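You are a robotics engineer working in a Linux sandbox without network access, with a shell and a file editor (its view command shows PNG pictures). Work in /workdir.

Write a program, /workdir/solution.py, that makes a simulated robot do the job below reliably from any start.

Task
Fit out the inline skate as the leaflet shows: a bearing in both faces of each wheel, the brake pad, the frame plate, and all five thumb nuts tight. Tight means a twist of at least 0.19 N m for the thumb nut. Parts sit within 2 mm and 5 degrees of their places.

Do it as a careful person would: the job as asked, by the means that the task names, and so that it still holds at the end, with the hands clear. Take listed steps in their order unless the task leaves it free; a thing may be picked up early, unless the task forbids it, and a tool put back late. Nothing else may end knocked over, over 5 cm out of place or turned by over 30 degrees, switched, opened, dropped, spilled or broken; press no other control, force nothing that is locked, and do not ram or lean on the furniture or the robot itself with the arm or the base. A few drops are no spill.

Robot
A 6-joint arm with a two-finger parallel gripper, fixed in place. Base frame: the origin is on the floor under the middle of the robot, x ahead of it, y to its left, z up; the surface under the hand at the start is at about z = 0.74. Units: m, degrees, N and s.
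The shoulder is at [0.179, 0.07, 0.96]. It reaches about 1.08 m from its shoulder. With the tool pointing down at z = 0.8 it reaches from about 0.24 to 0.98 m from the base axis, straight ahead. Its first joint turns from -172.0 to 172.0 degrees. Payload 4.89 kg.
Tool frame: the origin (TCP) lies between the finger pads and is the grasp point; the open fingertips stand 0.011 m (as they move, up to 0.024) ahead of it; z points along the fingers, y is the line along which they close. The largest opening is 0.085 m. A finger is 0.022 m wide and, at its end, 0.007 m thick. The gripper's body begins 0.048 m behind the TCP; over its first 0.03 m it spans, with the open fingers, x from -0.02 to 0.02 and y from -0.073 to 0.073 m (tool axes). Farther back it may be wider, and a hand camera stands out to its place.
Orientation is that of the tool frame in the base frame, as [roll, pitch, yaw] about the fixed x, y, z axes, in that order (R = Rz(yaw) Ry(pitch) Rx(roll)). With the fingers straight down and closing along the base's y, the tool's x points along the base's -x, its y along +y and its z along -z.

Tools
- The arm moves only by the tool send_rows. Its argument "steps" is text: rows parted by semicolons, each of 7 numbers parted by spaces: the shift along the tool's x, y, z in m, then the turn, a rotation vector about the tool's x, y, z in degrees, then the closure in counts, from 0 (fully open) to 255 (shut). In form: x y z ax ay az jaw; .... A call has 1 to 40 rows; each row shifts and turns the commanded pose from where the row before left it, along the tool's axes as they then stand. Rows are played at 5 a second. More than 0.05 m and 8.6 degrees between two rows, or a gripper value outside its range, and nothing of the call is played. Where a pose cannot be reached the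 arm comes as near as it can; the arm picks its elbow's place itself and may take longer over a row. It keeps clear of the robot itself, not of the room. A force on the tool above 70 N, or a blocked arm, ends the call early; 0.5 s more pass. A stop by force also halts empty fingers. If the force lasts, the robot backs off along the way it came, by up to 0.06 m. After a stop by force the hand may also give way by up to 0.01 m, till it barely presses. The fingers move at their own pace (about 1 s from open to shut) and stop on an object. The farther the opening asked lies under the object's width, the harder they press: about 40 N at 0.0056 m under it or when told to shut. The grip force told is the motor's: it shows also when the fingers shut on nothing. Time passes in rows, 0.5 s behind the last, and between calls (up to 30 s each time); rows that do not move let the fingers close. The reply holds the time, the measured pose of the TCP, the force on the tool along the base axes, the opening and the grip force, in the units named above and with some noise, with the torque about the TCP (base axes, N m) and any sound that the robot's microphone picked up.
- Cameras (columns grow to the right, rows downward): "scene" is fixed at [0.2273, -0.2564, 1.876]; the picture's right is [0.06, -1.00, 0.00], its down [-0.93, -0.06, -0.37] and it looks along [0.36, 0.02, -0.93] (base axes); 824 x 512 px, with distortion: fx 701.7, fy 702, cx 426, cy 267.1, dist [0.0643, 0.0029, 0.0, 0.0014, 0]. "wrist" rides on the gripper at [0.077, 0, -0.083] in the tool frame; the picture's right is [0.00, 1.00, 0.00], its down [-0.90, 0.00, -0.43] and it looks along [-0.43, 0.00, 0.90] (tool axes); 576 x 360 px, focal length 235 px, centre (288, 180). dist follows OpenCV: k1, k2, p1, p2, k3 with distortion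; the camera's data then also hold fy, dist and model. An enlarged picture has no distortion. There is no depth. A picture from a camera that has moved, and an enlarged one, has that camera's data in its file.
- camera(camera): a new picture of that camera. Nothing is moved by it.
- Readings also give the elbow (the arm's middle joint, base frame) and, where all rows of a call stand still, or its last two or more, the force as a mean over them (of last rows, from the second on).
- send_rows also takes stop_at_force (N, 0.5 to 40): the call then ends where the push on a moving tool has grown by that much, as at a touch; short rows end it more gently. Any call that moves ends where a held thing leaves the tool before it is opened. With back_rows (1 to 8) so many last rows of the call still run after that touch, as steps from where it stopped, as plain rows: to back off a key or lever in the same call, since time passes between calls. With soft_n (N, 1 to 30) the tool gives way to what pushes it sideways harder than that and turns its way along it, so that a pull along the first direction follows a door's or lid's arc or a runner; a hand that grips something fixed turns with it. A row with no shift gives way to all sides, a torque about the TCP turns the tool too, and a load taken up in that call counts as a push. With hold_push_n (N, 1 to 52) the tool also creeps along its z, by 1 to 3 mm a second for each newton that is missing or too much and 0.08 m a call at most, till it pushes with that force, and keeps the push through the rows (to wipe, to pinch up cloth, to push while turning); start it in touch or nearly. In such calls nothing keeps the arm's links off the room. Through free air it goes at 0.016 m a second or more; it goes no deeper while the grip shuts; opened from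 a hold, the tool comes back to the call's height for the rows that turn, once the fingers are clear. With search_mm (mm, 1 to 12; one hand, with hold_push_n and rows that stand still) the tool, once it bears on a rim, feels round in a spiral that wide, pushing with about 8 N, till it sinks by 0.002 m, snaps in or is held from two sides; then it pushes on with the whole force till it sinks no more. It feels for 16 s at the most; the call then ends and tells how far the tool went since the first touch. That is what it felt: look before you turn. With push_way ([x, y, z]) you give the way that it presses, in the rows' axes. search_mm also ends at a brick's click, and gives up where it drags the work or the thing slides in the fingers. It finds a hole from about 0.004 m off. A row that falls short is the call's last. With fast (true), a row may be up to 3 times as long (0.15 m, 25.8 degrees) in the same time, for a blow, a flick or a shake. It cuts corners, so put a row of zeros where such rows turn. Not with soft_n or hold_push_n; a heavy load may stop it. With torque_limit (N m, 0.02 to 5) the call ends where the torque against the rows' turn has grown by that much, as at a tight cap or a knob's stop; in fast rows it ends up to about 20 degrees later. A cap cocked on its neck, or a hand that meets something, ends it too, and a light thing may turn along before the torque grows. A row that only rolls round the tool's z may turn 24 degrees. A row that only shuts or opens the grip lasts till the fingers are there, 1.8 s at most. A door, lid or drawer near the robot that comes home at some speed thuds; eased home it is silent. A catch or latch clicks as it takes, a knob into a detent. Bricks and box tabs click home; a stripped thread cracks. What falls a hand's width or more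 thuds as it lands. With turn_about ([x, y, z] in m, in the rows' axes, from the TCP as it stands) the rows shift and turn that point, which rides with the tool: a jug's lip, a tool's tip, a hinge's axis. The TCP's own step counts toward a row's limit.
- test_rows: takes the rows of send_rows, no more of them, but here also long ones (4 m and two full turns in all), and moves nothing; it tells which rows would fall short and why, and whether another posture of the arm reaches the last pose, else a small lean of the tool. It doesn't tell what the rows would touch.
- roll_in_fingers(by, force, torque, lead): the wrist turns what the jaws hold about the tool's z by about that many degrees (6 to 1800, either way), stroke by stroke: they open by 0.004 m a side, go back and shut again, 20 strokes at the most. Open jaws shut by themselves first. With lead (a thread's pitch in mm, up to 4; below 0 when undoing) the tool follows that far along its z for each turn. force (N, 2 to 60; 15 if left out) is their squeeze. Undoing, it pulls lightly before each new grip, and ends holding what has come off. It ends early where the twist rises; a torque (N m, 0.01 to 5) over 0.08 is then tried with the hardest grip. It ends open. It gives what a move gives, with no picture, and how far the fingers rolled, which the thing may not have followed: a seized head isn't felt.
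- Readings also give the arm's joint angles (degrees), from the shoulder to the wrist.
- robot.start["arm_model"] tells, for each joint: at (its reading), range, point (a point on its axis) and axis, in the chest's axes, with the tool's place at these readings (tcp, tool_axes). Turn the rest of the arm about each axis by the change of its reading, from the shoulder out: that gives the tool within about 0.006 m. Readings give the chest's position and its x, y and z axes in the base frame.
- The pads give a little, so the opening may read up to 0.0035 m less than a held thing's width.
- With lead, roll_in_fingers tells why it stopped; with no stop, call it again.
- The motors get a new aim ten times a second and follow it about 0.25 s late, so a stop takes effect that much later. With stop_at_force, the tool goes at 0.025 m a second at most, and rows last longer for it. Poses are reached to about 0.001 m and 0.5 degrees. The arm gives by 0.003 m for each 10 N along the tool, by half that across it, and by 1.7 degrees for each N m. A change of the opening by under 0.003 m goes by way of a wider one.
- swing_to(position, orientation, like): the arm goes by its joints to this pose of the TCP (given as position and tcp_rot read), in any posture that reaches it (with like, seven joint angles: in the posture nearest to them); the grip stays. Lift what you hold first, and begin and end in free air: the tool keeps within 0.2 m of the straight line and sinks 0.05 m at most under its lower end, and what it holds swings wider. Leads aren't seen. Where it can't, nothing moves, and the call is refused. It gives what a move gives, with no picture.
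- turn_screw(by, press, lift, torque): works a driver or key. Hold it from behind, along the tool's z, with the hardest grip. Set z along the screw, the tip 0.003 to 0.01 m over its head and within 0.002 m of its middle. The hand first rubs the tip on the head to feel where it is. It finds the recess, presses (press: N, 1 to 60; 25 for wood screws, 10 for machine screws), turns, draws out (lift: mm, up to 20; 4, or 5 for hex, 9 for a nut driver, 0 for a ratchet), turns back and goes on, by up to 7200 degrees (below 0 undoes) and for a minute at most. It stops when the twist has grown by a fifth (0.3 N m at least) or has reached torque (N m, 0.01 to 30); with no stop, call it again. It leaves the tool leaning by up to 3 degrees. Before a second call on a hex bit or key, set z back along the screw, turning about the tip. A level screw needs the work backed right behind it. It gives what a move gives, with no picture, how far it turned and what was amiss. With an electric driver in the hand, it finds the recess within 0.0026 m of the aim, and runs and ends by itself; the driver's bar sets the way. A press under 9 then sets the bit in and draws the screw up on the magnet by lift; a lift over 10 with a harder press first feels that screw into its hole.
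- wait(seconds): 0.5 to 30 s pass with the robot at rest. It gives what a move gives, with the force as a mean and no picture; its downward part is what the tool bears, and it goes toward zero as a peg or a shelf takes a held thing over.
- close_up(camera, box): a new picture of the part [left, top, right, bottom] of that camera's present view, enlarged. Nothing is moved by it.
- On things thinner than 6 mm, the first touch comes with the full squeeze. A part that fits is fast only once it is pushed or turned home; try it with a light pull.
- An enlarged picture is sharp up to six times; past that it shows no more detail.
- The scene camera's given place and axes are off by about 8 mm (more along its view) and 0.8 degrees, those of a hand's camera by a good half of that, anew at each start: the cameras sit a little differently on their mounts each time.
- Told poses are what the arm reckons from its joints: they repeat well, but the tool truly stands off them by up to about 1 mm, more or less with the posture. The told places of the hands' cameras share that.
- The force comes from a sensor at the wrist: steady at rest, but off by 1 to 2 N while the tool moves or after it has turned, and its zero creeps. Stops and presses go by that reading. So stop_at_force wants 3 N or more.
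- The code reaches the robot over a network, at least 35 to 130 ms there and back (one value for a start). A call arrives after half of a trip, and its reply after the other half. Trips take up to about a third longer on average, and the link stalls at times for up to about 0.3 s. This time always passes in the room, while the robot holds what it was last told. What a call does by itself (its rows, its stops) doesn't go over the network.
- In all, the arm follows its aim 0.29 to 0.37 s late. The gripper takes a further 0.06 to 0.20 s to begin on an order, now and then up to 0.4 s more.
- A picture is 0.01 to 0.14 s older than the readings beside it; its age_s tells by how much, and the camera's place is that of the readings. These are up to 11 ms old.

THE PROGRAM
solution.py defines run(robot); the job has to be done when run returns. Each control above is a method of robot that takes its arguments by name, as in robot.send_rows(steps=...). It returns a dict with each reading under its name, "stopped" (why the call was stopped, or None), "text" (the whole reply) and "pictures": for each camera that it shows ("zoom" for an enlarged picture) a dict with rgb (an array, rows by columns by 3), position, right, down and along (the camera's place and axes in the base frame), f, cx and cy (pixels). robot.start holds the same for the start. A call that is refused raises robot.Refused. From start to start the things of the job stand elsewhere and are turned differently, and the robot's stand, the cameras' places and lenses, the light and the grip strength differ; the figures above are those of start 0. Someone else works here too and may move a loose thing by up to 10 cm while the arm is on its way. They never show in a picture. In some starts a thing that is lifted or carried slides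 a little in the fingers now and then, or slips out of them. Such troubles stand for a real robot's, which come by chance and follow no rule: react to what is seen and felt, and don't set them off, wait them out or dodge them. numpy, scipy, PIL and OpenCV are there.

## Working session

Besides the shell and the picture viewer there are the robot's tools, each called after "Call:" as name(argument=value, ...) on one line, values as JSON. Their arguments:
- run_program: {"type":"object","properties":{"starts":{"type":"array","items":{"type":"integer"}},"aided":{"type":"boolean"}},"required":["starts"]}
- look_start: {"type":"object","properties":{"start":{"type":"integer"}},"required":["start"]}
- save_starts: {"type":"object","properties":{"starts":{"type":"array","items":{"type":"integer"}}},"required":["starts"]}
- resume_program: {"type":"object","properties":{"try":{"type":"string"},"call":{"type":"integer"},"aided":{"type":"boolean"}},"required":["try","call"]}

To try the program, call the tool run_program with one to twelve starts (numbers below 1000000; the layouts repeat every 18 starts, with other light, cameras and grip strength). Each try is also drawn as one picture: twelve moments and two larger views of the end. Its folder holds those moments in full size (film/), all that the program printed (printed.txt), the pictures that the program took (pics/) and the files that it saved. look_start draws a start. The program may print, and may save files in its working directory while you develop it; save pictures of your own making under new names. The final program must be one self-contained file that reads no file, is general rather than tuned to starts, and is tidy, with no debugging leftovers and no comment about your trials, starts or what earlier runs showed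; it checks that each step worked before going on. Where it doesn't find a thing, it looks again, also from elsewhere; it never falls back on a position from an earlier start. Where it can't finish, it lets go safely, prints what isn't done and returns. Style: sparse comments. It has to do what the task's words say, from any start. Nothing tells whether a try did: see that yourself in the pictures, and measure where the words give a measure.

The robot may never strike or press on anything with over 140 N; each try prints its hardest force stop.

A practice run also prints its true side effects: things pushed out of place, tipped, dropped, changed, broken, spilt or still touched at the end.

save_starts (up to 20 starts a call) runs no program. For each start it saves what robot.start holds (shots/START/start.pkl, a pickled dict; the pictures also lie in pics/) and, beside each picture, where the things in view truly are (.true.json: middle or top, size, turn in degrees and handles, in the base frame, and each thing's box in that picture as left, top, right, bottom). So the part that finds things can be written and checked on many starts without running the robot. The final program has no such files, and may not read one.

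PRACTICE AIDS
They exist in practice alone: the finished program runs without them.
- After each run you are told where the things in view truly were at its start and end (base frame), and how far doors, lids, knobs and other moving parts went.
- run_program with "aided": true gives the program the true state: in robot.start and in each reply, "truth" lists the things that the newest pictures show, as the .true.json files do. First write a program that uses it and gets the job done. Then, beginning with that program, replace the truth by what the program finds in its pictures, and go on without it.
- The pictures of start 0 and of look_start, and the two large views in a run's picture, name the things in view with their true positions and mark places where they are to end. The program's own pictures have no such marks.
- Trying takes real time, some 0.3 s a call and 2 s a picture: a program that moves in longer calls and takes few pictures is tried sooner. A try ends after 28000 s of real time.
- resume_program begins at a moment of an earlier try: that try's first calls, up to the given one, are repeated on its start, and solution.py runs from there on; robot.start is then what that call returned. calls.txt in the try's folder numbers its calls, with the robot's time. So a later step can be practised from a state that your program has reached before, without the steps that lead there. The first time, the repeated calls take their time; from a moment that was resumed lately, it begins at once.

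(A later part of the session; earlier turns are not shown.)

```bash
cd /workdir && ls && wc -l src/*.py && cat src/a_head.py && cat build.py ed.py ld.py t23.py
```

```text
S14.pkl
body.py
build.py
cal016.pkl
cal14.npy
ed.py
ld.py
lg.sh
lib0.py
mont.py
pics
runs
sh.py
shots
sm.sh
solution.py
src
src_old
src_v2
start0
t1.py
t10.py
t11.py
t12.py
t13.py
t14.py
t15.py
t16.py
t17.py
t18.py
t19.py
t2.py
t20.py
t21.py
t22.py
t23.py
t3.py
t4.py
t5.py
t6.py
t7.py
t8.py
t9.py
view
vis0.py
  198 src/a_head.py
  346 src/b_view.py
  201 src/c_arm.py
  168 src/d_room.py
  754 src/e_job.py
   41 src/exp1.py
   42 src/exp2.py
   28 src/exp_survey.py
   44 src/z_debug.py
 1822 total
"""Fits out the inline skate: bearings, wheels, brake pad, frame plate and thumb nuts."""
import copy
from dataclasses import dataclass, replace

import cv2
import numpy as np
from scipy import ndimage
from scipy.optimize import least_squares
from scipy.spatial.transform import Rotation

MM = 0.001
UP = np.array([0.0, 0.0, 1.0])

# The robot
FIRST_AXIS = np.array([0.06, 0.0, 0.0])
SHOULDER_HEIGHT = 0.96
WRIST_SIDE, WRIST_LINK, TOOL_LENGTH = 0.129, 0.1, 0.242
EASY_STRETCH, FULL_STRETCH = 0.8, 0.814
MAX_OPENING = 0.0853
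FINGER_HALF_WIDTH, FINGER_THICKNESS = 11 * MM, 7 * MM
CAMERA_IN_TOOL = np.array([0.077, 0.0, -0.0825])
CAMERA_AXES = Rotation.from_euler("zy", [90, -25.5], degrees=True).as_matrix()

# The skate's frame: x toward the heel, y toward the boot, z up from the table.
TABLE = 0.74
STUDS = np.array([[-121.5, 0, 0], [-59.5, 0, 0], [2.5, 0, 0], [64.5, 0, 0], [121.5, 8, 0]]) * MM
BOARD_TOP, PEG_TOP, REST_TOP = np.array([12, 17, 12]) * MM
FRAME_TOP, COLLAR_TOP, WHEEL_TOP, PLATE_TOP, STUD_TIP = np.array([46, 47, 69, 75, 87.5]) * MM
LEVELS = (0, BOARD_TOP, PEG_TOP, FRAME_TOP, WHEEL_TOP, PLATE_TOP)
PLATE_LENGTH, PLATE_WIDTH, PLATE_THICKNESS, PLATE_MIDDLE = np.array([272, 50, 6, 11]) * MM
LEAFLET_FOOT, LEAFLET_SLOPE, LEAFLET_WIDTH, LEAFLET_HEIGHT = 0.197, 0.5, 0.42, 0.275
TABLE_CORNERS = np.array([[-0.555, -0.147], [0.545, 0.385]])
FIXTURES = np.array([                           # lowest corner, highest corner
    [(-167, -35, 0), (155, 192, 12)],           # board
    [(-136, -14, 0), (136, 37, 46)],            # frame
    [(-152, 37, 0), (120, 85, 103)],            # sole and toe
    [(-95, 37, 0), (120, 155, 103)],            # instep
    [(-20, 100, 0), (122, 208, 108)],           # shaft
    [(-2000, 385, 0), (2000, 900, 900)],        # partition
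    [(-2000, 100, 0), (-590, 900, 250)],        # the neighbours' benches
    [(580, 100, 0), (2000, 900, 250)]]) * MM
STUD_RADIUS = 4 * MM

LANE_EDGE = -0.046
CARRY_HEIGHTS = (0.045, 0.08, 0.125, 0.2)
LEANS = range(-51, 40, 3)
PLATE_ROLL = 25
NUT_TORQUE, NUT_LEAD = 0.28, 1.25

RED = (346, 14)
COLLAR_EDGES = ((5.72 * MM, (1, -1.5, 0)),)
HOLE_EDGES = ((4.15 * MM, (1, -1, 0)),)


@dataclass(frozen=True)
class Kind:
    """A round part. `edges` are circles on its top face, each with the colour mix that rises outward."""
    name: str
    width: float
    height: float
    hues: tuple
    saturation: float
    colour_radius: float
    edges: tuple
    profile: tuple      # its outline as heights and radii, in mm
    squeeze: float      # openings asked to grip it, to let it go and to press on it
    release: float
    astride: float
    tips: float         # fingertips above its underside
    offset: float = 0   # its middle along the tool's x
    yaw: float = 0      # turn of the tool at the stud, to clear sole and neighbours

    @property
    def middle(self):
        """Height of the middle of its rim."""
        widest = max(radius for _, radius in self.profile)
        return np.mean([height for height, radius in self.profile if radius == widest]) * MM

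    def reach(self, axis, directions):
        """How far the part extends in each direction from the middle of its underside."""
        heights, radii = np.transpose(self.profile) * MM
        along = (np.asarray(directions) @ axis)[..., None]
        return (heights * along + radii * np.sqrt(np.clip(1 - along ** 2, 0, 1))).max(-1)


BEARING = Kind("bearing", 22 * MM, 7 * MM, (205, 245), 0.42, 9 * MM,
               ((6.0 * MM, (-1, 0, 1)), (9.1 * MM, (1, 0, -1))), ((0, 11), (7, 11)),
               squeeze=19 * MM, release=30 * MM, astride=12 * MM, tips=-3 * MM)
WHEEL = Kind("wheel", 58 * MM, 22 * MM, (62, 105), 0.45, 29 * MM,
             ((19 * MM, (0, 1, -1)),), ((0, 21), (3, 25.5), (7, 28.3), (11, 29), (15, 28.3), (19, 25.5), (22, 21)),
             squeeze=0, release=62 * MM, astride=24 * MM, tips=6 * MM, offset=-3 * MM, yaw=40)
PAD = Kind("brake pad", 37 * MM, 22 * MM, (12, 35), 0.6, 18.5 * MM,
           ((4.15 * MM, (1, 0, 0)),), ((0, 17), (3, 18.5), (19, 18.5), (22, 17)),
           squeeze=32 * MM, release=43 * MM, astride=14 * MM, tips=6 * MM, yaw=45)
NUT = Kind("thumb nut", 24.5 * MM, 14 * MM, (36, 66), 0.42, 12.3 * MM,
           ((4.4 * MM, (0.5, 0.5, -0.5)), (12.2 * MM, (0, -1, 1))), ((0, 7), (3, 12.2), (14, 12.2)),
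           squeeze=21 * MM, release=33 * MM, astride=0, tips=2.5 * MM)
KINDS = (BEARING, WHEEL, PAD, NUT)


@dataclass(frozen=True)
class Seat:
    name: str
    kind: Kind
    stud: int
    top: float      # height of the part's top when it is home
    floor: float    # height of what lies under the fingertips there


UNDER_PLATE = ([Seat(f"lower bearing {i + 1}", BEARING, i, COLLAR_TOP + BEARING.height, FRAME_TOP) for i in range(4)]
               + [Seat(f"wheel {i + 1}", WHEEL, i, WHEEL_TOP, FRAME_TOP) for i in range(4)]
               + [Seat(f"upper bearing {i + 1}", BEARING, i, WHEEL_TOP, WHEEL_TOP) for i in range(4)]
               + [Seat("brake pad", PAD, 4, WHEEL_TOP, FRAME_TOP)])
OVER_PLATE = [Seat(f"thumb nut {i + 1}", NUT, i, PLATE_TOP + NUT.height + MM, PLATE_TOP) for i in range(5)]


class Trouble(Exception):
    """A step that could not be completed."""


class Slipped(Trouble):
    """The part has left the fingers."""


class OutOfReach(Trouble):
    """No pose both reaches the place and keeps clear of the room."""


def turn(axes, degrees):
    return Rotation.from_euler(axes, degrees, degrees=True).as_matrix()


def heading(degrees):
    angle = np.radians(degrees)
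    return np.stack([np.cos(angle), np.sin(angle), np.zeros_like(angle)], -1)


def angle_of(vector):
    return float(np.degrees(np.arctan2(vector[1], vector[0])))


def wrap(degrees):
    return (degrees + 180) % 360 - 180


def at_height(point, z):
    return np.array([point[0], point[1], z])


def flat_distance(a, b):
    return np.linalg.norm((np.asarray(a) - b)[..., :2], axis=-1)


def down(yaw, lean=0.0):
    """Tool pointing down, the camera looking toward `yaw`; `lean` tips the fingers that way."""
    return turn("z", 180 + yaw) @ turn("x", 180) @ turn("y", -lean)


@dataclass
class Frame:
    origin: np.ndarray
    axes: np.ndarray

    @property
    def yaw(self):
        return angle_of(self.axes[:, 0])

    @property
    def tilt(self):
        return float(np.degrees(np.arccos(np.clip(self.axes[2, 2], -1, 1))))

    def to_base(self, local):
        return self.origin + np.asarray(local) @ self.axes.T

    def to_local(self, points):
        return (np.asarray(points) - self.origin) @ self.axes

    def shifted(self, shift):
        return Frame(self.origin + shift, self.axes)

    def inverse(self):
        return Frame(-self.origin @ self.axes, self.axes.T)

    def __matmul__(self, inner):
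        return Frame(self.to_base(inner.origin), self.axes @ inner.axes)

    def degrees_from(self, other):
        return float(np.degrees(Rotation.from_matrix(self.axes.T @ other.axes).magnitude()))


def fit_level_frame(local, points, z):
    """The level frame that lays `local` on `points` in plan, and the largest misfit."""
    a, b = (np.asarray(p)[:, :2] @ [1, 1j] for p in (local, points))
    spin = np.sum((b - b.mean()) * np.conj(a - a.mean()))
    spin /= abs(spin)
    shift = b.mean() - spin * a.mean()
    frame = Frame(np.array([shift.real, shift.imag, z]), turn("z", np.degrees(np.angle(spin))))
    return frame, float(abs(spin * a + shift - b).max())
import sys,re
# build.py debug|final [main file...]
mode=sys.argv[1]; mains=sys.argv[2:] or ['d_room','e_job']
parts=[open(f'/workdir/src/{n}.py').read().strip('\n') for n in ['a_head','b_view','c_arm',*mains]]
text='\n\n\n'.join(parts)+'\n'
if mode=='debug': text=re.sub(r'#D ','',text)+open('/workdir/src/z_debug.py').read()
else: text=re.sub(r'(?m)^ *#D .*\n','',text)
open('/workdir/solution.py','w').write(text); compile(text,'solution.py','exec'); print(len(text.split('\n')),'lines')
def sub(f,old,new):
    f='/workdir/src/'+f+'.py'; s=open(f).read(); assert s.count(old)==1,(f,s.count(old),old); open(f,'w').write(s.replace(old,new))
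def between(f,start,end,new):
    f='/workdir/src/'+f+'.py'; s=open(f).read(); i=s.index(start); j=len(s) if end is None else s.index(end,i); open(f,'w').write(s[:i]+new+s[j:])
import pickle,sys,glob,json,os,re,numpy as np,warnings
from PIL import Image
def log(*a): print(*a)
def truth_near(*a): return ""
for f in ("a_head","b_view","c_arm","d_room","e_job"):
    if os.path.exists(f'/workdir/src/{f}.py'): exec(open(f'/workdir/src/{f}.py').read().replace('#D ','' if os.environ.get('D') else '#D '))
from mont import mont
np.set_printoptions(precision=2,suppress=True,linewidth=200)
def load_old(r,tag=None,mount=np.zeros(6)):
    out=[]
    for s in pickle.load(open(f'/workdir/runs/{r}/shots.pkl','rb')):
        if tag is None or s[0] in tag.split(','):
            v=View(s[1],mount); v.tag,v.p,v.R,v.target=s[0],s[2],s[3],s[4]; out.append(v)
    return out
def pic(f,mount=np.zeros(6)):
    d=json.load(open(f[:-4]+'.json')); d['rgb']=np.array(Image.open(f).convert('RGB')); return View(d,mount)
def load(r,tag=None,calls=None):
    out=[]; S=pickle.load(open(f'/workdir/runs/{r}/shots.pkl','rb'))
    files=sorted([f for f in glob.glob(f'/workdir/runs/{r}/pics/*.png') if 'scene' not in f],key=lambda f:int(re.search(r'(\d+)_\w+.png',f).group(1)))
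    k=0
    for s in S:
        while k<len(files) and not np.allclose(json.load(open(files[k][:-4]+'.json'))['position'],s['told'],atol=1e-5): k+=1
        if k>=len(files): break
        if (tag is None or re.search(tag,s['tag'])) and (calls is None or calls[0]<=s['call']<=calls[1]):
            v=pic(files[k],s['mount']); v.__dict__.update({q:s[q] for q in s if q!='told'}); v.file=files[k]; out.append(v)
        k+=1
    return out
def show(views,cols=3,w=620,out='view/a.png'):
    ims=[]
    for v in views:
        im=v.rgb.astype(np.uint8).copy(); cv2.putText(im,f'{v.call} {v.tag[:30]}',(5,20),0,.6,(255,255,0),2); ims.append(im)
    mont(ims,out,cols,(w,w*5//8))
from ld import *
import time
STATE={'calls':0}
class FakeArm:
    opening=0.07; asked_opening=0.07
    def __init__(s,pose): s.aim=s.pose=pose; s.reply={'stopped':None}
    def move(s,*poses,step=0):
        for p in poses: print('      ',room.skate.to_local(p.origin)/MM,'tilt %.0f clear %.0f stretch %.3f roll %.0f'%(p.tilt,room.clearance(p,j.hand)/MM,stretch(p),wrist_roll(p)))
        s.aim=s.pose=poses[-1]; return True
    def feel(s,p,force=0,step=0): print('   feel'); s.move(p); return step==1.5*MM
    def wipe(s,p,f): print('   wipe'); s.move(p)
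    def misses(s,p): return 0
    def grip(s,w): s.opening=s.asked_opening=w
    def set_opening(s,w): s.opening=s.asked_opening=w
    def holds(s,w): return True
    def back_off(s,d): s.move(within_reach(s.aim.shifted(-d*s.aim.axes[:,2])))
room=Room(Frame(np.array([594.8,-254.32,740.12])*MM,turn('z',-135.008))); room.place_leaflet(-0.351,0.076)
for i in range(3): room.add_round(STUDS[i],.029,.069)
j=Job.__new__(Job); j.room=room; j.held=None; j.loose={k:[] for k in KINDS}
part=Frame(np.array([1.111,-.18,.7401]),np.eye(3)); print(room.skate.to_local(part.origin)/MM)
j.arm=FakeArm(room.vantage(part.origin,.22,azimuth(part.origin)))
t=time.time()
try: print(j.plan_grasp(WHEEL,part,np.zeros((0,3)),0))
except OutOfReach as e: print(e)
print(time.time()-t)
j.draw_nearer(WHEEL,part,np.zeros((0,3))); print(time.time()-t)
part=Frame(at_height(j.loose[WHEEL][0],.7401),np.eye(3))
j.travel(room.vantage(part.origin,.22,azimuth(part.origin)))
print(j.plan_grasp(WHEEL,part,np.zeros((0,3)),0))
```

```bash
cd /workdir && cat src/b_view.py
```

```text
def mounted(mount):
    return Frame(mount[:3], Rotation.from_rotvec(mount[3:]).as_matrix())


class View:
    """A wrist picture with its camera. `mount` corrects the told place and axes."""

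    def __init__(self, picture, mount):
        self.rgb = np.asarray(picture["rgb"], np.float32)
        u, _, v = np.linalg.svd(np.stack([picture[k] for k in ("right", "down", "along")], 1))
        self.told = Frame(np.array(picture["position"], float), u @ v)
        self.f = picture["f"]
        self.middle = np.array([picture["cx"], picture["cy"]])
        self.set_mount(mount)

    def set_camera(self, camera):
        self.origin, self.axes = camera.origin, camera.axes

    def set_mount(self, mount):
        self.set_camera(self.told @ mounted(mount))

    def within(self, frame):
        """The same picture, with places counted in `frame`."""
        view = copy.copy(self)
        view.set_camera(frame.inverse() @ Frame(self.origin, self.axes))
        return view

    def project(self, points):
        d = (np.asarray(points) - self.origin) @ self.axes
        return self.middle + self.f * d[..., :2] / np.maximum(d[..., 2:], 1e-6)

    def on_plane(self, pixels, z):
        xy = (np.asarray(pixels, float) - self.middle) / self.f
        ray = np.concatenate([xy, np.ones_like(xy[..., :1])], -1) @ self.axes.T
        return self.origin + ray * (z - self.origin[2]) / ray[..., 2:]

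    def in_line(self, point, z):
        """The place at height z that is seen in line with `point`."""
        return self.origin + (point - self.origin) * (z - self.origin[2]) / (point[2] - self.origin[2])

    def sample(self, points):
        """Colours at a 2-D array of points, NaN outside the picture."""
        pixels = np.clip(self.project(points), -1e4, 1e4).astype(np.float32)
        return cv2.remap(self.rgb, pixels, None, cv2.INTER_LINEAR,
                         borderMode=cv2.BORDER_CONSTANT, borderValue=(np.nan,) * 4)


def grid(centre, half, step):
    ticks = np.arange(-round(half / step), round(half / step) + 1) * step
    return centre + ticks[:, None, None] * heading(0) + ticks[None, :, None] * heading(90)


def coloured(rgb, hues, saturation):
    hue, sat, value = np.moveaxis(cv2.cvtColor(np.nan_to_num(rgb) / 255, cv2.COLOR_RGB2HSV), -1, 0)
    return ((hue - hues[0]) % 360 <= (hues[1] - hues[0]) % 360) & (sat > saturation) & (value > 0.08)


def looks_like(rgb, kind):
    if kind is NUT:
        return coloured(rgb, kind.hues, 0.6) | (coloured(rgb, (42, 70), 0.2) & (rgb[..., 0] > 170))
    return coloured(rgb, kind.hues, kind.saturation)


def warm(rgb):
    """Wood, brass, paint and tyres are warm in colour; the bare table is not."""
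    return rgb[..., 0] > 1.12 * rgb[..., 2] + 2


def blobs(mask, points):
    labels, _ = ndimage.label(mask)
    return [points[box][labels[box] == i + 1] for i, box in enumerate(ndimage.find_objects(labels))]


def spots(view, kind, centre, half, step):
    """Places round `centre` where the picture shows a patch or ring of the kind's colour and size."""
    points = grid(centre, half, step)
    mask = ndimage.binary_fill_holes(ndimage.binary_closing(looks_like(view.sample(points), kind), iterations=2))
    found = []
    for blob in blobs(ndimage.binary_opening(mask, iterations=1 if kind is WHEEL else 2), points):
        outline = cv2.convexHull(blob[:, :2].astype(np.float32))
        area, (middle, extent) = cv2.contourArea(outline), cv2.minEnclosingCircle(outline)
        radius = np.sqrt(area / np.pi) + step / 2
        if 0.65 < radius / kind.colour_radius < 1.65 and extent < 1.5 * radius and len(blob) * step ** 2 > 0.3 * area:
            found.append(at_height(middle, centre[2]))
    return found


def red_bars(view, z, half=0.6):
    """Red rectangles of the plate's size at height z, as level frames at their middles."""
    points = grid(view.on_plane(view.middle, z), half, 2 * MM)
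    red = ndimage.binary_fill_holes(ndimage.binary_closing(coloured(view.sample(points), RED, 0.45), iterations=2))
    bars = []
    for blob in blobs(ndimage.binary_opening(red, iterations=3), points):
        middle, (length, width), yaw = cv2.minAreaRect(blob[:, :2].astype(np.float32))
        if length < width:
            length, width, yaw = width, length, yaw + 90
        if 0.25 < length < 0.3 and 0.04 < width < 0.065 and len(blob) * (2 * MM) ** 2 > 0.8 * length * width:
            bars.append(Frame(at_height(middle, z), turn("z", yaw)))
    return bars


def both_ways(bar):
    """The two frames on the row of holes or studs that a red bar may have."""
    return [Frame(bar.origin - PLATE_MIDDLE * axes[:, 1], axes) for axes in (bar.axes, bar.axes @ turn("z", 180))]


def skate_in(view):
    """The skate's frame: a red bar with the black boot along one side."""
    beside = np.stack(np.meshgrid(np.linspace(-0.08, 0.08, 9), np.linspace(0.05, 0.08, 5), [0.0]), -1)[:, :, 0]
    for bar in red_bars(view, TABLE + FRAME_TOP):
        frames = both_ways(bar)
        shades = [np.median(view.sample(frame.to_base(beside))) for frame in frames]
        if np.isfinite(shades).all() and min(shades) < 0.55 * max(shades):
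            frame = frames[int(np.argmin(shades))]
            return Frame(at_height(frame.origin, TABLE), frame.axes)
    return None


def edge_offsets(view, channel, points, outward, window):
    """Where `channel` rises most steeply along `outward` from each point, and how steeply."""
    ticks = np.linspace(-window, window, 41)
    values = view.sample(points[:, None] + outward[:, None] * ticks[None, :, None]) @ channel
    slope = np.gradient(ndimage.gaussian_filter1d(values, 2, axis=1, mode="nearest"), axis=1)
    slope = np.nan_to_num(slope) * np.isfinite(slope).all(1, keepdims=True)
    peak = slope.max(1)
    near = abs(ticks - ticks[slope.argmax(1)][:, None]) < 0.5 * window
    weight = np.clip(slope - 0.5 * peak[:, None], 0, None) * near
    return (weight @ ticks) / (weight.sum(1) + 1e-9), peak


def robust_solve(design, values, used):
    weights = used * 1.0
    for _ in range(8):
        solution = np.linalg.lstsq(design * weights[:, None], values * weights, rcond=None)[0]
        misfit = values - design @ solution
        spread = 1.5 * np.median(abs(misfit[used])) + 1e-6
        weights = used / (1 + (misfit / (2.5 * spread)) ** 2)
    return solution, spread


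@dataclass
class Circle:
    centre: np.ndarray
    scale: float    # seen size over true size
    squash: float   # how much longer it looks along the line of sight than across
    spread: float


def fit_circle(view, centre, edges, oval=False, window=1.5 * MM):
    """Refines concentric level circles."""
    centre = np.array(centre, float)
    true_radii = np.array([radius for radius, _ in edges])
    radii, squash = true_radii.copy(), 0.0
    angles = np.arange(0, 360, 5.0)
    outward = heading(angles)
    lengthwise = np.cos(np.radians(angles - angle_of(centre - view.origin))) ** 2 * oval
    for _ in range(4):
        design, values, used = [], [], []
        for i, (_, channel) in enumerate(edges):
            rim = centre + (radii[i] * (1 + squash * lengthwise))[:, None] * outward
            offset, peak = edge_offsets(view, np.array(channel), rim, outward, window)
            own = np.tile(np.eye(len(edges))[i], (len(angles), 1))
            design.append(np.c_[outward[:, :2], radii[i] * lengthwise, own])
            values.append(offset)
            used.append(peak > max(0.25 * np.median(peak), 0.3))
        used = np.concatenate(used)
        if used.mean() < 0.65:
            return None
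        solution, spread = robust_solve(np.vstack(design), np.concatenate(values), used)
        centre[:2] += solution[:2]
        squash += solution[2]
        radii += solution[3:]
    if spread > 0.45 * MM or abs(radii / true_radii - 1).max() > 0.2:
        return None
    return Circle(centre, radii.sum() / true_radii.sum(), squash, spread)


def match_circle(view, centre, edges, reach, step=0.4 * MM):
    """The place within `reach` of `centre` that looks most like these circles, and how much."""
    size = max(radius for radius, _ in edges) + 2 * MM
    distance = np.linalg.norm(grid(np.zeros(3), size, step), axis=-1)
    points = grid(centre, size + reach, step)
    rgb = view.sample(points)
    if not np.isfinite(rgb).any():
        return centre, -np.inf
    rgb = np.where(np.isfinite(rgb), rgb, np.nanmean(rgb, (0, 1)))
    score = 0
    for radius, channel in edges:
        kernel = (distance - radius) * np.exp(-((distance - radius) / (0.9 * MM)) ** 2)
        kernel = np.where(kernel > 0, kernel / kernel[kernel > 0].sum(), kernel / -kernel[kernel < 0].sum())
        score += cv2.matchTemplate((rgb @ channel).astype(np.float32), kernel.astype(np.float32), cv2.TM_CCORR)
    best = np.array(np.unravel_index(score.argmax(), score.shape)) + len(distance) // 2
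    return points[tuple(best)], float(score.max())


def find_circle(view, guesses, edges, reach, oval=False):
    """The level circles that show best within `reach` of one of the guesses."""
    matches = [match_circle(view, guess, edges, reach) for guess in guesses]
    return fit_circle(view, max(matches, key=lambda match: match[1])[0], edges, oval)


def by_size(view, circle):
    """Where the circle is if its seen size tells its distance."""
    return view.origin + (circle.centre - view.origin) / circle.scale


def shows_boss(view, centre):
    """Whether the nut whose knob's top is at `centre` has its narrow boss up: the right face is plain."""
    face = centre + heading(np.arange(0, 360, 5.0))[:, None] * np.arange(5.8, 9.8, 0.2)[None, :, None] * MM
    shade = ndimage.gaussian_filter(np.log(view.sample(face)[..., :2].mean(-1) + 5), 1, mode=("wrap", "nearest"))
    return np.percentile(np.ptp(shade, axis=1), 75) > 0.2


def find_face(view, kind, guesses, reach, oval=False):
    """The circles of a part that lies level and the right way up."""
    circle = find_circle(view, guesses, kind.edges, reach, oval)
    return None if circle and kind is NUT and shows_boss(view, circle.centre) else circle


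def patches(view, kind, distance):
    """Pixels of each patch that has the kind's colour, and its size at this distance."""
    size = view.f * kind.width / distance
    mask = looks_like(ndimage.gaussian_filter(view.rgb, (1, 1, 0)), kind)
    mask = ndimage.binary_opening(ndimage.binary_fill_holes(ndimage.binary_closing(mask, iterations=3)), iterations=2)
    pixels = np.stack(np.meshgrid(*map(np.arange, mask.shape[::-1])), -1)
    return [patch for patch in blobs(mask, pixels)
            if 0.5 * size < np.ptp(patch, axis=0).max() < 1.9 * size and len(patch) > 0.03 * size ** 2]


def tangent_planes(view, patch):
    """Outward normals of planes through the camera that touch the patch."""
    ways = heading(np.arange(0, 360, 10.0))[:, :2]
    normals = np.c_[ways, -((patch - view.middle) @ ways.T).max(0) / view.f]
    return normals / np.linalg.norm(normals, axis=1, keepdims=True) @ view.axes.T


def fit_solid(views, kind, guesses):
    """The frame of a part's underside, however it lies, from its outlines seen from several sides."""
    seen = [(view, patches(view, kind, np.linalg.norm(guesses[0] - view.origin))) for view in views]
    seen = [(view, found) for view, found in seen if found]
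    if len(seen) < 2:
        return None
    misses = np.array([np.min([np.linalg.norm(view.project(guesses) - patch.mean(0), axis=1) for patch in found], 0)
                       for view, found in seen])
    guess = guesses[misses.sum(0).argmin()]
    planes = [(view.origin, tangent_planes(view, min(found, key=lambda p: np.linalg.norm(p.mean(0) - view.project(guess)))))
              for view, found in seen]

    def frame_of(x):
        axes = turn("yz", x[3:5])
        return Frame(x[:3] * MM - kind.middle * axes[:, 2], axes)

    def misfit(x):
        part, gaps = frame_of(x), []
        axis = part.axes[:, 2]
        for origin, normals in planes:
            shape = kind
            if kind is BEARING:     # only the seal that faces the camera is coloured
                shape = replace(kind, profile=((kind.height / MM * (axis @ (origin - part.origin) > 0), 9.1),))
            gaps.append(normals @ (part.origin - origin) + shape.reach(axis, normals))
        return np.concatenate(gaps) / MM + x[5]

    starts = [(tilt, way) for tilt in (15, 70, 110, 165)[:4 if kind is NUT else 2] for way in (0, 90, 180, 270)]
    fit = min((least_squares(misfit, [*guess / MM, *start, 0], loss="soft_l1", f_scale=0.3, max_nfev=40) for start in starts),
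              key=lambda fit: fit.cost)
    part, middle = frame_of(fit.x), fit.x[:3] * MM
    #D log("   solid", kind.name, len(seen), fit.x[:3], "tilt %.0f way %.0f margin %.2f misfit %.2f" % (part.tilt, angle_of(part.axes[:, 2]), fit.x[5], np.percentile(abs(fit.fun), 80)), truth_near(kind.name, middle))
    if np.percentile(abs(fit.fun), 80) > 1.5 or abs(fit.x[5]) > 2.5:
        return None
    axes = part.axes
    if min(part.tilt, 180 - part.tilt) < 15:
        knob_top = middle + (kind.height - kind.middle) * UP
        axes = turn("x", 180 * (kind is NUT and np.mean([shows_boss(view, knob_top) for view in views]) > 0.5))
    elif part.tilt > 90 and kind is not NUT:
        axes = axes @ turn("x", 180)
    return Frame(middle - kind.middle * axes[:, 2], axes)


def plates_in(view, z):
    """Frames of the top faces of red bars that show the plate's end holes."""
    def holes(frame):
        return min(match_circle(view.within(frame), hole, HOLE_EDGES, 5 * MM)[1] for hole in STUDS[[0, 4]])

    return [frame for frame in (max(both_ways(bar), key=holes) for bar in red_bars(view, z)) if holes(frame) > 2]


def fit_plate(view, guess):
    """The frame of the plate's top face, from the holes seen near those of the frame `guess`."""
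    plate = guess
    for shifts in ((-10, -5, 0, 5, 10), (0,)):
        local = view.within(plate)
        seen = [(hole, find_circle(local, [hole + [x * MM, 0, 0] for x in shifts], HOLE_EDGES, 4 * MM))
                for hole in STUDS[1:4]]
        if not all(circle for _, circle in seen):
            return None
        centres = np.array([circle.centre for _, circle in seen])

        def moved(x):
            return mounted(np.insert(x, 3, 0))

        def misfit(x):
            return (local.on_plane(local.project(moved(x).to_base(STUDS[1:4])), 0) - centres)[:, :2].ravel() / MM

        fit = least_squares(misfit, np.zeros(5), x_scale=1e-3)
        #D log("   plate fit", fit.x[:3] / MM, np.degrees(fit.x[3:]), fit.fun, [round(c.scale, 3) for _, c in seen])
        if abs(fit.fun).max() > 0.6 or abs(fit.x[2]) > 0.02:
            return None
        plate = plate @ moved(fit.x)
    return plate


def bearings_in(views, z):
    """The bearings at height z, and a row for each sighting: view, bearing, distance by its size, pixel."""
    places, seen = [], []
    for i, view in enumerate(views):
        for spot in spots(view, BEARING, at_height(view.origin, z), 0.25, MM):
            circle = fit_circle(view, spot, BEARING.edges)
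            if circle and abs(circle.scale - 1) < 0.1:
                near = [j for j, place in enumerate(places) if flat_distance(place, circle.centre) < 0.028]
                if not near:
                    places.append(circle.centre)
                distance = np.linalg.norm(by_size(view, circle) - view.origin)
                seen.append((i, near[0] if near else len(places) - 1, distance, *view.project(circle.centre)))
    return np.array(places), np.array(seen)


def fit_mount(views, z):
    """The camera's true mounting, from bearings at height z seen from several sides."""
    def misfit(x):
        points = np.zeros((len(seen), 3))
        for i, view in enumerate(views):
            view.set_mount(x[:6])
            points[which_view == i] = view.on_plane(seen[which_view == i, 3:], z)
        distances = np.linalg.norm(points - np.array([view.origin for view in views])[which_view], axis=1)
        return np.c_[points[:, :2] - x[6:].reshape(-1, 2)[which_bearing], 0.4 * (distances - seen[:, 2])].ravel() / MM

    mount = np.zeros(6)
    for loss in ("soft_l1", "cauchy"):
        places, seen = bearings_in(views, z)
        if len(seen) < 20 or len(set(seen[:, 0])) < len(views) - 1:
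            return None
        which_view, which_bearing = seen[:, :2].astype(int).T
        x = least_squares(misfit, np.r_[mount, places[:, :2].ravel()], loss=loss, f_scale=0.2, x_scale=1e-3).x
        mount, error = x[:6], np.percentile(abs(misfit(x)), 80)
        #D log("mount", len(seen), len(places), x[:3] / MM, np.degrees(x[3:6]), error, np.median(misfit(x)[2::3]) / 0.4)
    return mount if error < 0.6 else None
```

```bash
cd /workdir && cat src/c_arm.py src/d_room.py
```

```text
def azimuth(point):
    return angle_of(point - FIRST_AXIS)


def arm_plane(point):
    """The direction in which the arm points when the wrist is over `point`."""
    radius = max(flat_distance(point, FIRST_AXIS), WRIST_SIDE)
    return azimuth(point) - np.degrees(np.arcsin(WRIST_SIDE / radius))


def wrist_joints(pose):
    """The wrist's three joints, from the tool back, and the shoulder."""
    third = pose.to_base([0, 0, -TOOL_LENGTH])
    outward = heading(arm_plane(third))
    lean = np.arctan2(pose.axes[:, 2] @ outward, -pose.axes[2, 2])
    second = third - WRIST_LINK * (np.cos(lean) * outward + np.sin(lean) * UP)
    return third, second, second - WRIST_SIDE * np.cross(UP, outward), at_height(FIRST_AXIS, SHOULDER_HEIGHT)


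def stretch(pose):
    """Length that upper arm and forearm must span."""
    _, _, first, shoulder = wrist_joints(pose)
    return float(np.linalg.norm(first - shoulder))


def wrist_roll(pose):
    """Angle of the last joint from the middle of its range."""
    third, second, _, _ = wrist_joints(pose)
    return angle_of((second - third) @ pose.axes)


def within_reach(pose):
    """The pose, drawn toward the robot as far as is needed to reach it."""
    while stretch(pose) > EASY_STRETCH + 5 * MM and flat_distance(pose.origin, FIRST_AXIS) > 0.3:
        pose = pose.shifted(-3 * MM * heading(azimuth(pose.origin)))
    return pose


def fingertip_length(opening):
    return float(np.interp(opening / MM, [25, 37, 50, 59, 72, 85], [23.2, 22.0, 20.0, 18.4, 15.0, 10.3])) * MM


def finger_balls(pose, opening):
    """The fingers as rows of x, y, z, radius."""
    half, tip = opening / MM / 2, fingertip_length(opening) / MM
    balls = np.array([ball for side in (-1, 1) for ball in (
        (-7, side * (half + 4), tip - 4, 4), (0, side * (half + 4), tip - 4, 4), (7, side * (half + 4), tip - 4, 4),
        (0, side * (half + 4), tip - 22, 11), (0, side * (half + 12), tip - 52, 18))]) * MM
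    return np.c_[pose.to_base(balls[:, :3]), balls[:, 3]]


def fingertip_corners(opening):
    """The outer corners of the fingertips, in the tool's frame."""
    return np.array([(x * FINGER_HALF_WIDTH, y * (opening / 2 + FINGER_THICKNESS), fingertip_length(opening))
                     for x in (-1, 1) for y in (-1, 1)])


def body_balls(pose):
    """Gripper body, camera, wrist and forearm as rows of x, y, z, radius."""
    balls = np.array([(0, -53, -60, 20), (0, 53, -60, 20), (0, 0, -100, 38), (0, 0, -140, 40), (0, 0, -190, 42),
                      (0, 0, -255, 50), (82, 0, -96, 20), (-38, 0, -100, 26)]) * MM
    _, second, first, shoulder = wrist_joints(pose)
    links = [second, (first + second) / 2, first] + [first + t * (shoulder - first) for t in (0.08, 0.16, 0.24, 0.32)]
    return np.r_[np.c_[pose.to_base(balls[:, :3]), balls[:, 3]], np.c_[links, [0.055] * 3 + [0.045] * 4]]


@dataclass
class Hand:
    opening: float
    load: np.ndarray = None     # balls in the tool's frame

    def balls(self, pose):
        fingers = finger_balls(pose, self.opening)
        return fingers if self.load is None else np.r_[fingers, np.c_[pose.to_base(self.load[:, :3]), self.load[:, 3]]]


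def poses_between(start, end, step):
    """Even steps from one pose to another, turning the way that the last joint can go."""
    yaw0, yaw1 = (arm_plane(p.origin) + wrap(p.yaw + 180 - arm_plane(p.origin)) for p in (start, end))
    if start.degrees_from(end) < 10:
        yaw1 = yaw0 + wrap(yaw1 - yaw0)
    tilt = turn("z", -yaw0) @ start.axes
    swing = Rotation.from_matrix(tilt.T @ turn("z", -yaw1) @ end.axes).as_rotvec()
    shift, degrees = end.origin - start.origin, abs(yaw1 - yaw0) + np.degrees(np.linalg.norm(swing))
    count = int(max(1, np.ceil(np.linalg.norm(shift) / step), np.ceil(degrees / 8.4)))
    return [Frame(start.origin + t * shift,
                  turn("z", yaw0 + t * (yaw1 - yaw0)) @ tilt @ Rotation.from_rotvec(t * swing).as_matrix())
            for t in np.arange(1, count + 1) / count]


def viewpoint(target, yaw, height, slant=0.0, lean=0.0):
    """Tool pose whose camera sees `target` from `height` above it, `slant` degrees off the vertical."""
    axes = down(yaw, lean)
    camera = target + height * (UP - np.tan(np.radians(slant)) * heading(yaw))
    return Frame(camera - axes @ CAMERA_IN_TOOL, axes)


class Arm:
    """Moves the tool to poses in the base frame and takes wrist pictures."""

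    def __init__(self, robot):
        self.robot = robot
        self.lens = View(robot.start["pictures"]["wrist"], np.zeros(6))
        self.mount = np.zeros(6)
        self.biases = [np.zeros(3)]
        self.jaw = 0
        self.adopt(robot.start)

    def read(self, reply):
        self.reply = reply
        self.pose = Frame(np.array(reply["position"]) - np.mean(self.biases, 0), turn("xyz", reply["tcp_rot"]))
        self.opening = reply["opening"]

    def adopt(self, reply):
        """Takes the measured pose as the one that the next rows start from."""
        self.read(reply)
        self.aim = self.pose

    def misses(self, pose):
        return float(np.linalg.norm(self.pose.origin - pose.origin)) + self.pose.degrees_from(pose) * MM

    def row(self, shift=(0, 0, 0), spin=(0, 0, 0)):
        return " ".join(f"{v:.6f}" for v in (*shift, *spin)) + f" {self.jaw}"

    def rows_to(self, goal, step):
        rows = []
        for pose in poses_between(self.aim, goal, step):
            change = self.aim.inverse() @ pose
            rows.append(self.row(change.origin, Rotation.from_matrix(change.axes).as_rotvec(degrees=True)))
            self.aim = pose
        return rows

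    def play(self, rows, **limits):
        """Plays rows; False if they were cut short."""
        for first in range(0, len(rows), 40):
            self.read(self.robot.send_rows(steps="; ".join(rows[first:first + 40]), **limits))
            #D trace(self, rows, limits)
            if self.reply["stopped"]:
                self.adopt(self.reply)
                return False
        return True

    def move(self, *poses, step=0.045):
        """Free move through the poses; what the tool lacks at the end is made up in the next move."""
        done = self.play([row for pose in poses for row in self.rows_to(pose, step)] + [self.row()] * 3)
        self.adopt(self.reply)
        return done

    def settle_at(self, pose):
        for _ in range(4):
            self.move(pose, step=0.01)
            if flat_distance(self.pose.origin, pose.origin) < 0.35 * MM and self.pose.degrees_from(pose) < 0.25:
                break

    def feel(self, pose, force=6, step=4 * MM):
        """Guarded move; True if it met something."""
        return not self.play(self.rows_to(pose, step), stop_at_force=force)

    def wipe(self, pose, force):
        """Level move that keeps pressing down."""
        downward = [round(float(v), 4) for v in -self.aim.axes[2]]
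        self.play([self.row()] * 3 + self.rows_to(pose, 4 * MM), hold_push_n=force, push_way=downward)
        self.adopt(self.reply)

    def back_off(self, distance):
        self.move(within_reach(self.aim.shifted(-distance * self.aim.axes[:, 2])), step=0.015)

    def set_opening(self, width):
        """Sets the opening for the rows to come."""
        self.jaw = int(np.clip(round(255 * (1 - width / MAX_OPENING)), 0, 255))

    def grip(self, width):
        self.set_opening(width)
        self.play([self.row()] * 3)

    @property
    def asked_opening(self):
        return MAX_OPENING * (1 - self.jaw / 255)

    def holds(self, width):
        return max(width - 5 * MM, self.asked_opening + MM) < self.opening < width + 2.5 * MM

    def roll(self, degrees):
        """Screws down what stands between the fingers; True once it resists with the nuts' torque."""
        self.adopt(self.robot.roll_in_fingers(by=degrees, force=15, torque=NUT_TORQUE, lead=NUT_LEAD))
        #D trace(self, [], "roll")
        self.set_opening(self.opening)
        return "rose to the torque" in self.reply["text"]

    def look(self, target=None, zoom=1.0):
        """Wrist picture, enlarged round `target` if that is given."""
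        if target is None:
            view = View(self.robot.camera(camera="wrist")["pictures"]["wrist"], self.mount)
        else:
            self.lens.set_camera(self.pose @ Frame(CAMERA_IN_TOOL, CAMERA_AXES) @ mounted(self.mount))
            whole = np.array(self.lens.rgb.shape[1::-1])
            corner = np.clip(self.lens.project(target) - whole / zoom / 2, 0, whole - whole / zoom)
            box = [int(round(v)) for v in (*corner, *(corner + whole / zoom))]
            view = View(self.robot.close_up(camera="wrist", box=box)["pictures"]["zoom"], self.mount)
        self.biases.append(self.reply["position"] + self.pose.axes @ CAMERA_IN_TOOL - view.told.origin)
        return view
class Room:
    """What stands fixed round the skate, and the poses and ways that keep clear of it."""

    def __init__(self, skate):
        self.skate = skate
        self.bare, self.elbow_room = np.zeros((0, 3)), np.zeros(0)
        self.solids = [(*low, *high, 0) for low, high in FIXTURES]     # boxes, widened in plan by a radius
        for stud in STUDS:
            self.add_round(stud, STUD_RADIUS, STUD_TIP)
        self.place_leaflet(-0.42, 0.1)

    def add_round(self, centre, radius, top):
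        self.solids.append((*centre, *at_height(centre, top), radius))

    def add_plate(self):
        corner = np.array([PLATE_LENGTH / 2, PLATE_WIDTH / 2, 0])
        self.solids.append((*([0, PLATE_MIDDLE, 0] - corner), *([0, PLATE_MIDDLE, PLATE_TOP] + corner), 0))

    def place_leaflet(self, left, right):
        self.leaflet = left, right
        self.leaflet_slices = [(left, LEAFLET_FOOT + LEAFLET_SLOPE * z, z, right, 0.9, z + 0.011, 0)
                               for z in np.arange(0, LEAFLET_HEIGHT, 0.011)]

    @property
    def table(self):
        return self.skate.origin[2]

    @property
    def facing(self):
        return self.skate.yaw + 90

    def measure_leaflet(self, view):
        """Finds the white leaflet's side edges against the blue partition."""
        x, z = np.meshgrid(np.arange(-0.5, 0.2, 2 * MM), np.linspace(0.17, 0.25, 9))
        rgb = view.sample(self.skate.to_base(np.stack([x, LEAFLET_FOOT + LEAFLET_SLOPE * z, z], -1)))
        warmth = np.nan_to_num(np.median(rgb[..., 0] / (rgb[..., 2] + 1), 0))
        white = warmth > np.mean(np.percentile(warmth, [15, 70]))
        left = x[0, np.convolve(white, np.ones(round(LEAFLET_WIDTH / (2 * MM))), "valid").argmax()]
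        self.place_leaflet(left - 4 * MM, left + LEAFLET_WIDTH + 4 * MM)
        #D log("leaflet", self.leaflet, white.sum() * 2, np.percentile(warmth, [15, 70]))

    def measure_bare_table(self, views):
        """Notes where within easy reach there is room to put something down."""
        step = 0.01
        points = grid(self.skate.origin, 0.6, step)
        rgb = np.array([view.sample(points) for view in views])
        shade = rgb.mean(-1)
        bare = (~warm(rgb) & (shade > 0.5 * np.nanmedian(shade))).sum(0) > 0.5 * np.isfinite(shade).sum(0)
        bare &= self.on_table(points) & (self.distance(points.reshape(-1, 3)).reshape(bare.shape) > 0.01)
        handy = bare & (flat_distance(points, FIRST_AXIS) < 0.87)
        self.bare, self.elbow_room = points[handy], ndimage.distance_transform_edt(bare)[handy] * step

    def on_table(self, points):
        local = self.skate.to_local(points)[..., :2]
        return ((local > TABLE_CORNERS[0]) & (local < TABLE_CORNERS[1])).all(-1)

    def may_be_loose(self, view, spot):
        """False for what is seen off the table, printed on the leaflet or sitting on a stud."""
        view, (x, y, z) = view.within(self.skate), self.skate.to_local(spot)
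        sight = view.origin + np.linspace(0, 1, 200)[:, None] * ([x, y, z] - view.origin)
        behind = sight[sight[:, 1] > LEAFLET_FOOT + LEAFLET_SLOPE * sight[:, 2] - 0.01]
        printed = len(behind) and self.leaflet[0] - 0.01 < behind[0, 0] < self.leaflet[1] + 0.01
        over_frame = sight[(sight[:, 2] > FRAME_TOP) & (sight[:, 2] < STUD_TIP + 0.01)]
        on_stud = (flat_distance(over_frame[:, None], STUDS) < 0.012).any()
        return self.on_table(spot) and not printed and not on_stud

    def distance(self, points):
        solids = np.array(self.solids + self.leaflet_slices)
        local = self.skate.to_local(points)[:, None]
        outside = np.maximum(solids[:, :3] - local, local - solids[:, 3:6])
        beside = np.linalg.norm(np.maximum(outside[..., :2], 0), axis=-1) + np.minimum(outside[..., :2].max(-1), 0)
        gaps = np.stack([beside - solids[:, 6], outside[..., 2]], -1)
        return (np.linalg.norm(np.maximum(gaps, 0), axis=-1) + np.minimum(gaps.max(-1), 0)).min(1)

    def clearance(self, pose, hand):
        """Least gap between the room and the arm, the hand or its load."""
        body = body_balls(pose)
        balls = np.r_[hand.balls(pose), body]
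        return min((self.distance(balls[:, :3]) - balls[:, 3]).min(),
                   (body[:, 2] - body[:, 3]).min() - self.table - WHEEL.height)

    def clutter_gap(self, pose, hand, clutter):
        """Least gap to `clutter`, which marks in plan where things as tall as a wheel lie."""
        if not len(clutter):
            return np.inf
        balls = hand.balls(pose)
        above = np.maximum(balls[:, 2] - self.table - WHEEL.height, 0)
        return (np.hypot(flat_distance(balls[:, None, :3], clutter).min(1), above) - balls[:, 3]).min()

    def best(self, options, pose_of, cost_of, hand, clutter=(), enough=0.012):
        """The option whose pose is reached with ease and leaves most room; costs count as lost room."""
        def worth(option):
            pose = pose_of(*option)
            span = stretch(pose)
            if span > FULL_STRETCH or abs(wrist_roll(pose)) > 165:
                return -np.inf
            clear = self.clearance(pose, hand)
            if clear < -2.5 * MM:
                return -np.inf
            room = min(clear, self.clutter_gap(pose, hand, clutter), enough)
            return room - cost_of(*option) - 1.5 * max(span - EASY_STRETCH, 0)

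        option = max(options, key=worth)
        #D log("   best", np.array([o for o in option if np.ndim(o) == 0]), "worth %.1f clear %.1f stretch %.3f roll %.0f" % (worth(option) / MM, min(self.clearance(pose_of(*option), hand), self.clutter_gap(pose_of(*option), hand, clutter)) / MM, stretch(pose_of(*option)), wrist_roll(pose_of(*option))))
        if worth(option) == -np.inf:
            raise OutOfReach("it is out of reach")
        return option

    def vantage(self, target, height, yaw, least_slant=6):
        """A pose that looks at `target` as steeply as reach and room allow."""
        def pose_of(swing, slant, rise):
            return viewpoint(target, yaw + swing, height + rise, slant, max(slant - 12, 0))

        def cost_of(swing, slant, rise):
            return (0.2 * slant + 0.03 * abs(swing)) * MM + 0.08 * rise

        options = [(swing, slant, rise) for swing in range(-60, 61, 20) for slant in range(least_slant, 55, 4)
                   for rise in (0, 0.05, 0.12)]
        return pose_of(*self.best(options, pose_of, cost_of, Hand(MAX_OPENING), enough=0.025))

    def in_clear(self, pose):
        """The pose, raised and drawn to the front as far as is needed to keep clear."""
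        while self.clearance(within_reach(pose), Hand(0.06)) < 0.02 and pose.origin[2] < self.table + 0.5:
            pose = pose.shifted(0.01 * (UP - self.skate.axes[:, 1]))
        return within_reach(pose)

    def raised(self, pose, hand, height):
        balls = hand.balls(pose)
        return within_reach(pose.shifted(max(self.table + height - (balls[:, 2] - balls[:, 3]).min(), 0) * UP))

    def in_lane(self, pose, hand):
        """The pose, drawn to the strip of table in front of the skate."""
        balls = hand.balls(pose)
        low = balls[balls[:, 2] < balls[:, 2].min() + 0.03]
        beyond = min((self.skate.to_local(low[:, :3])[:, 1] + low[:, 3]).max(), self.skate.to_local(pose.origin)[1] + 0.03)
        return within_reach(pose.shifted(-max(beyond - LANE_EDGE, 0) * self.skate.axes[:, 1]))

    def route(self, start, goal, hand):
        """Poses that lead to `goal`, and the least gap on the way.

        Loads go low along the table's front, where a part that slips out falls least and is easy to get.
        """
        ends = [(end.origin, self.clearance(end, hand)) for end in (start, goal)]
        tried = []
        for route in self.routes(start, goal, hand):
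            poses = [pose for a, b in zip([start] + route, route) for pose in poses_between(a, b, 0.015)]
            gaps = np.array([self.clearance(pose, hand) for pose in poses])
            wanted = [min(0.014, *(gap + 0.2 * np.linalg.norm(pose.origin - end) for end, gap in ends)) for pose in poses]
            tried.append(((wanted - gaps).max(), route, gaps.min()))
            if tried[-1][0] < 2 * MM:
                break
        #D len(tried) > 1 and log("   route", len(tried), "short %.1f gap %.1f" % (min(t[0] for t in tried) / MM, min(tried, key=lambda t: t[0])[2] / MM), "load" if hand.load is not None else "")
        return min(tried, key=lambda entry: entry[0])[1:]

    def routes(self, start, goal, hand):
        empty = hand.load is None
        if empty:
            yield [goal]
        for retreat in (0, 0.07, 0.14):
            leave, arrive = (within_reach(end.shifted(-retreat * (end.tilt < 170) * end.axes[:, 2])) for end in (start, goal))
            for height in CARRY_HEIGHTS:
                first, last = self.raised(leave, hand, height), self.raised(arrive, hand, height)
                near = flat_distance(first.origin, last.origin) < 0.2 and abs(first.origin[2] - last.origin[2]) < 0.03
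                if empty or near:
                    yield [leave, first, last, arrive, goal]
                into, before = self.in_lane(first, hand), self.in_lane(last, hand)
                below = self.raised(Frame(at_height(before.origin, self.table), before.axes), hand, height)
                yield [leave, first, into, before if empty else below, before, last, arrive, goal]
```

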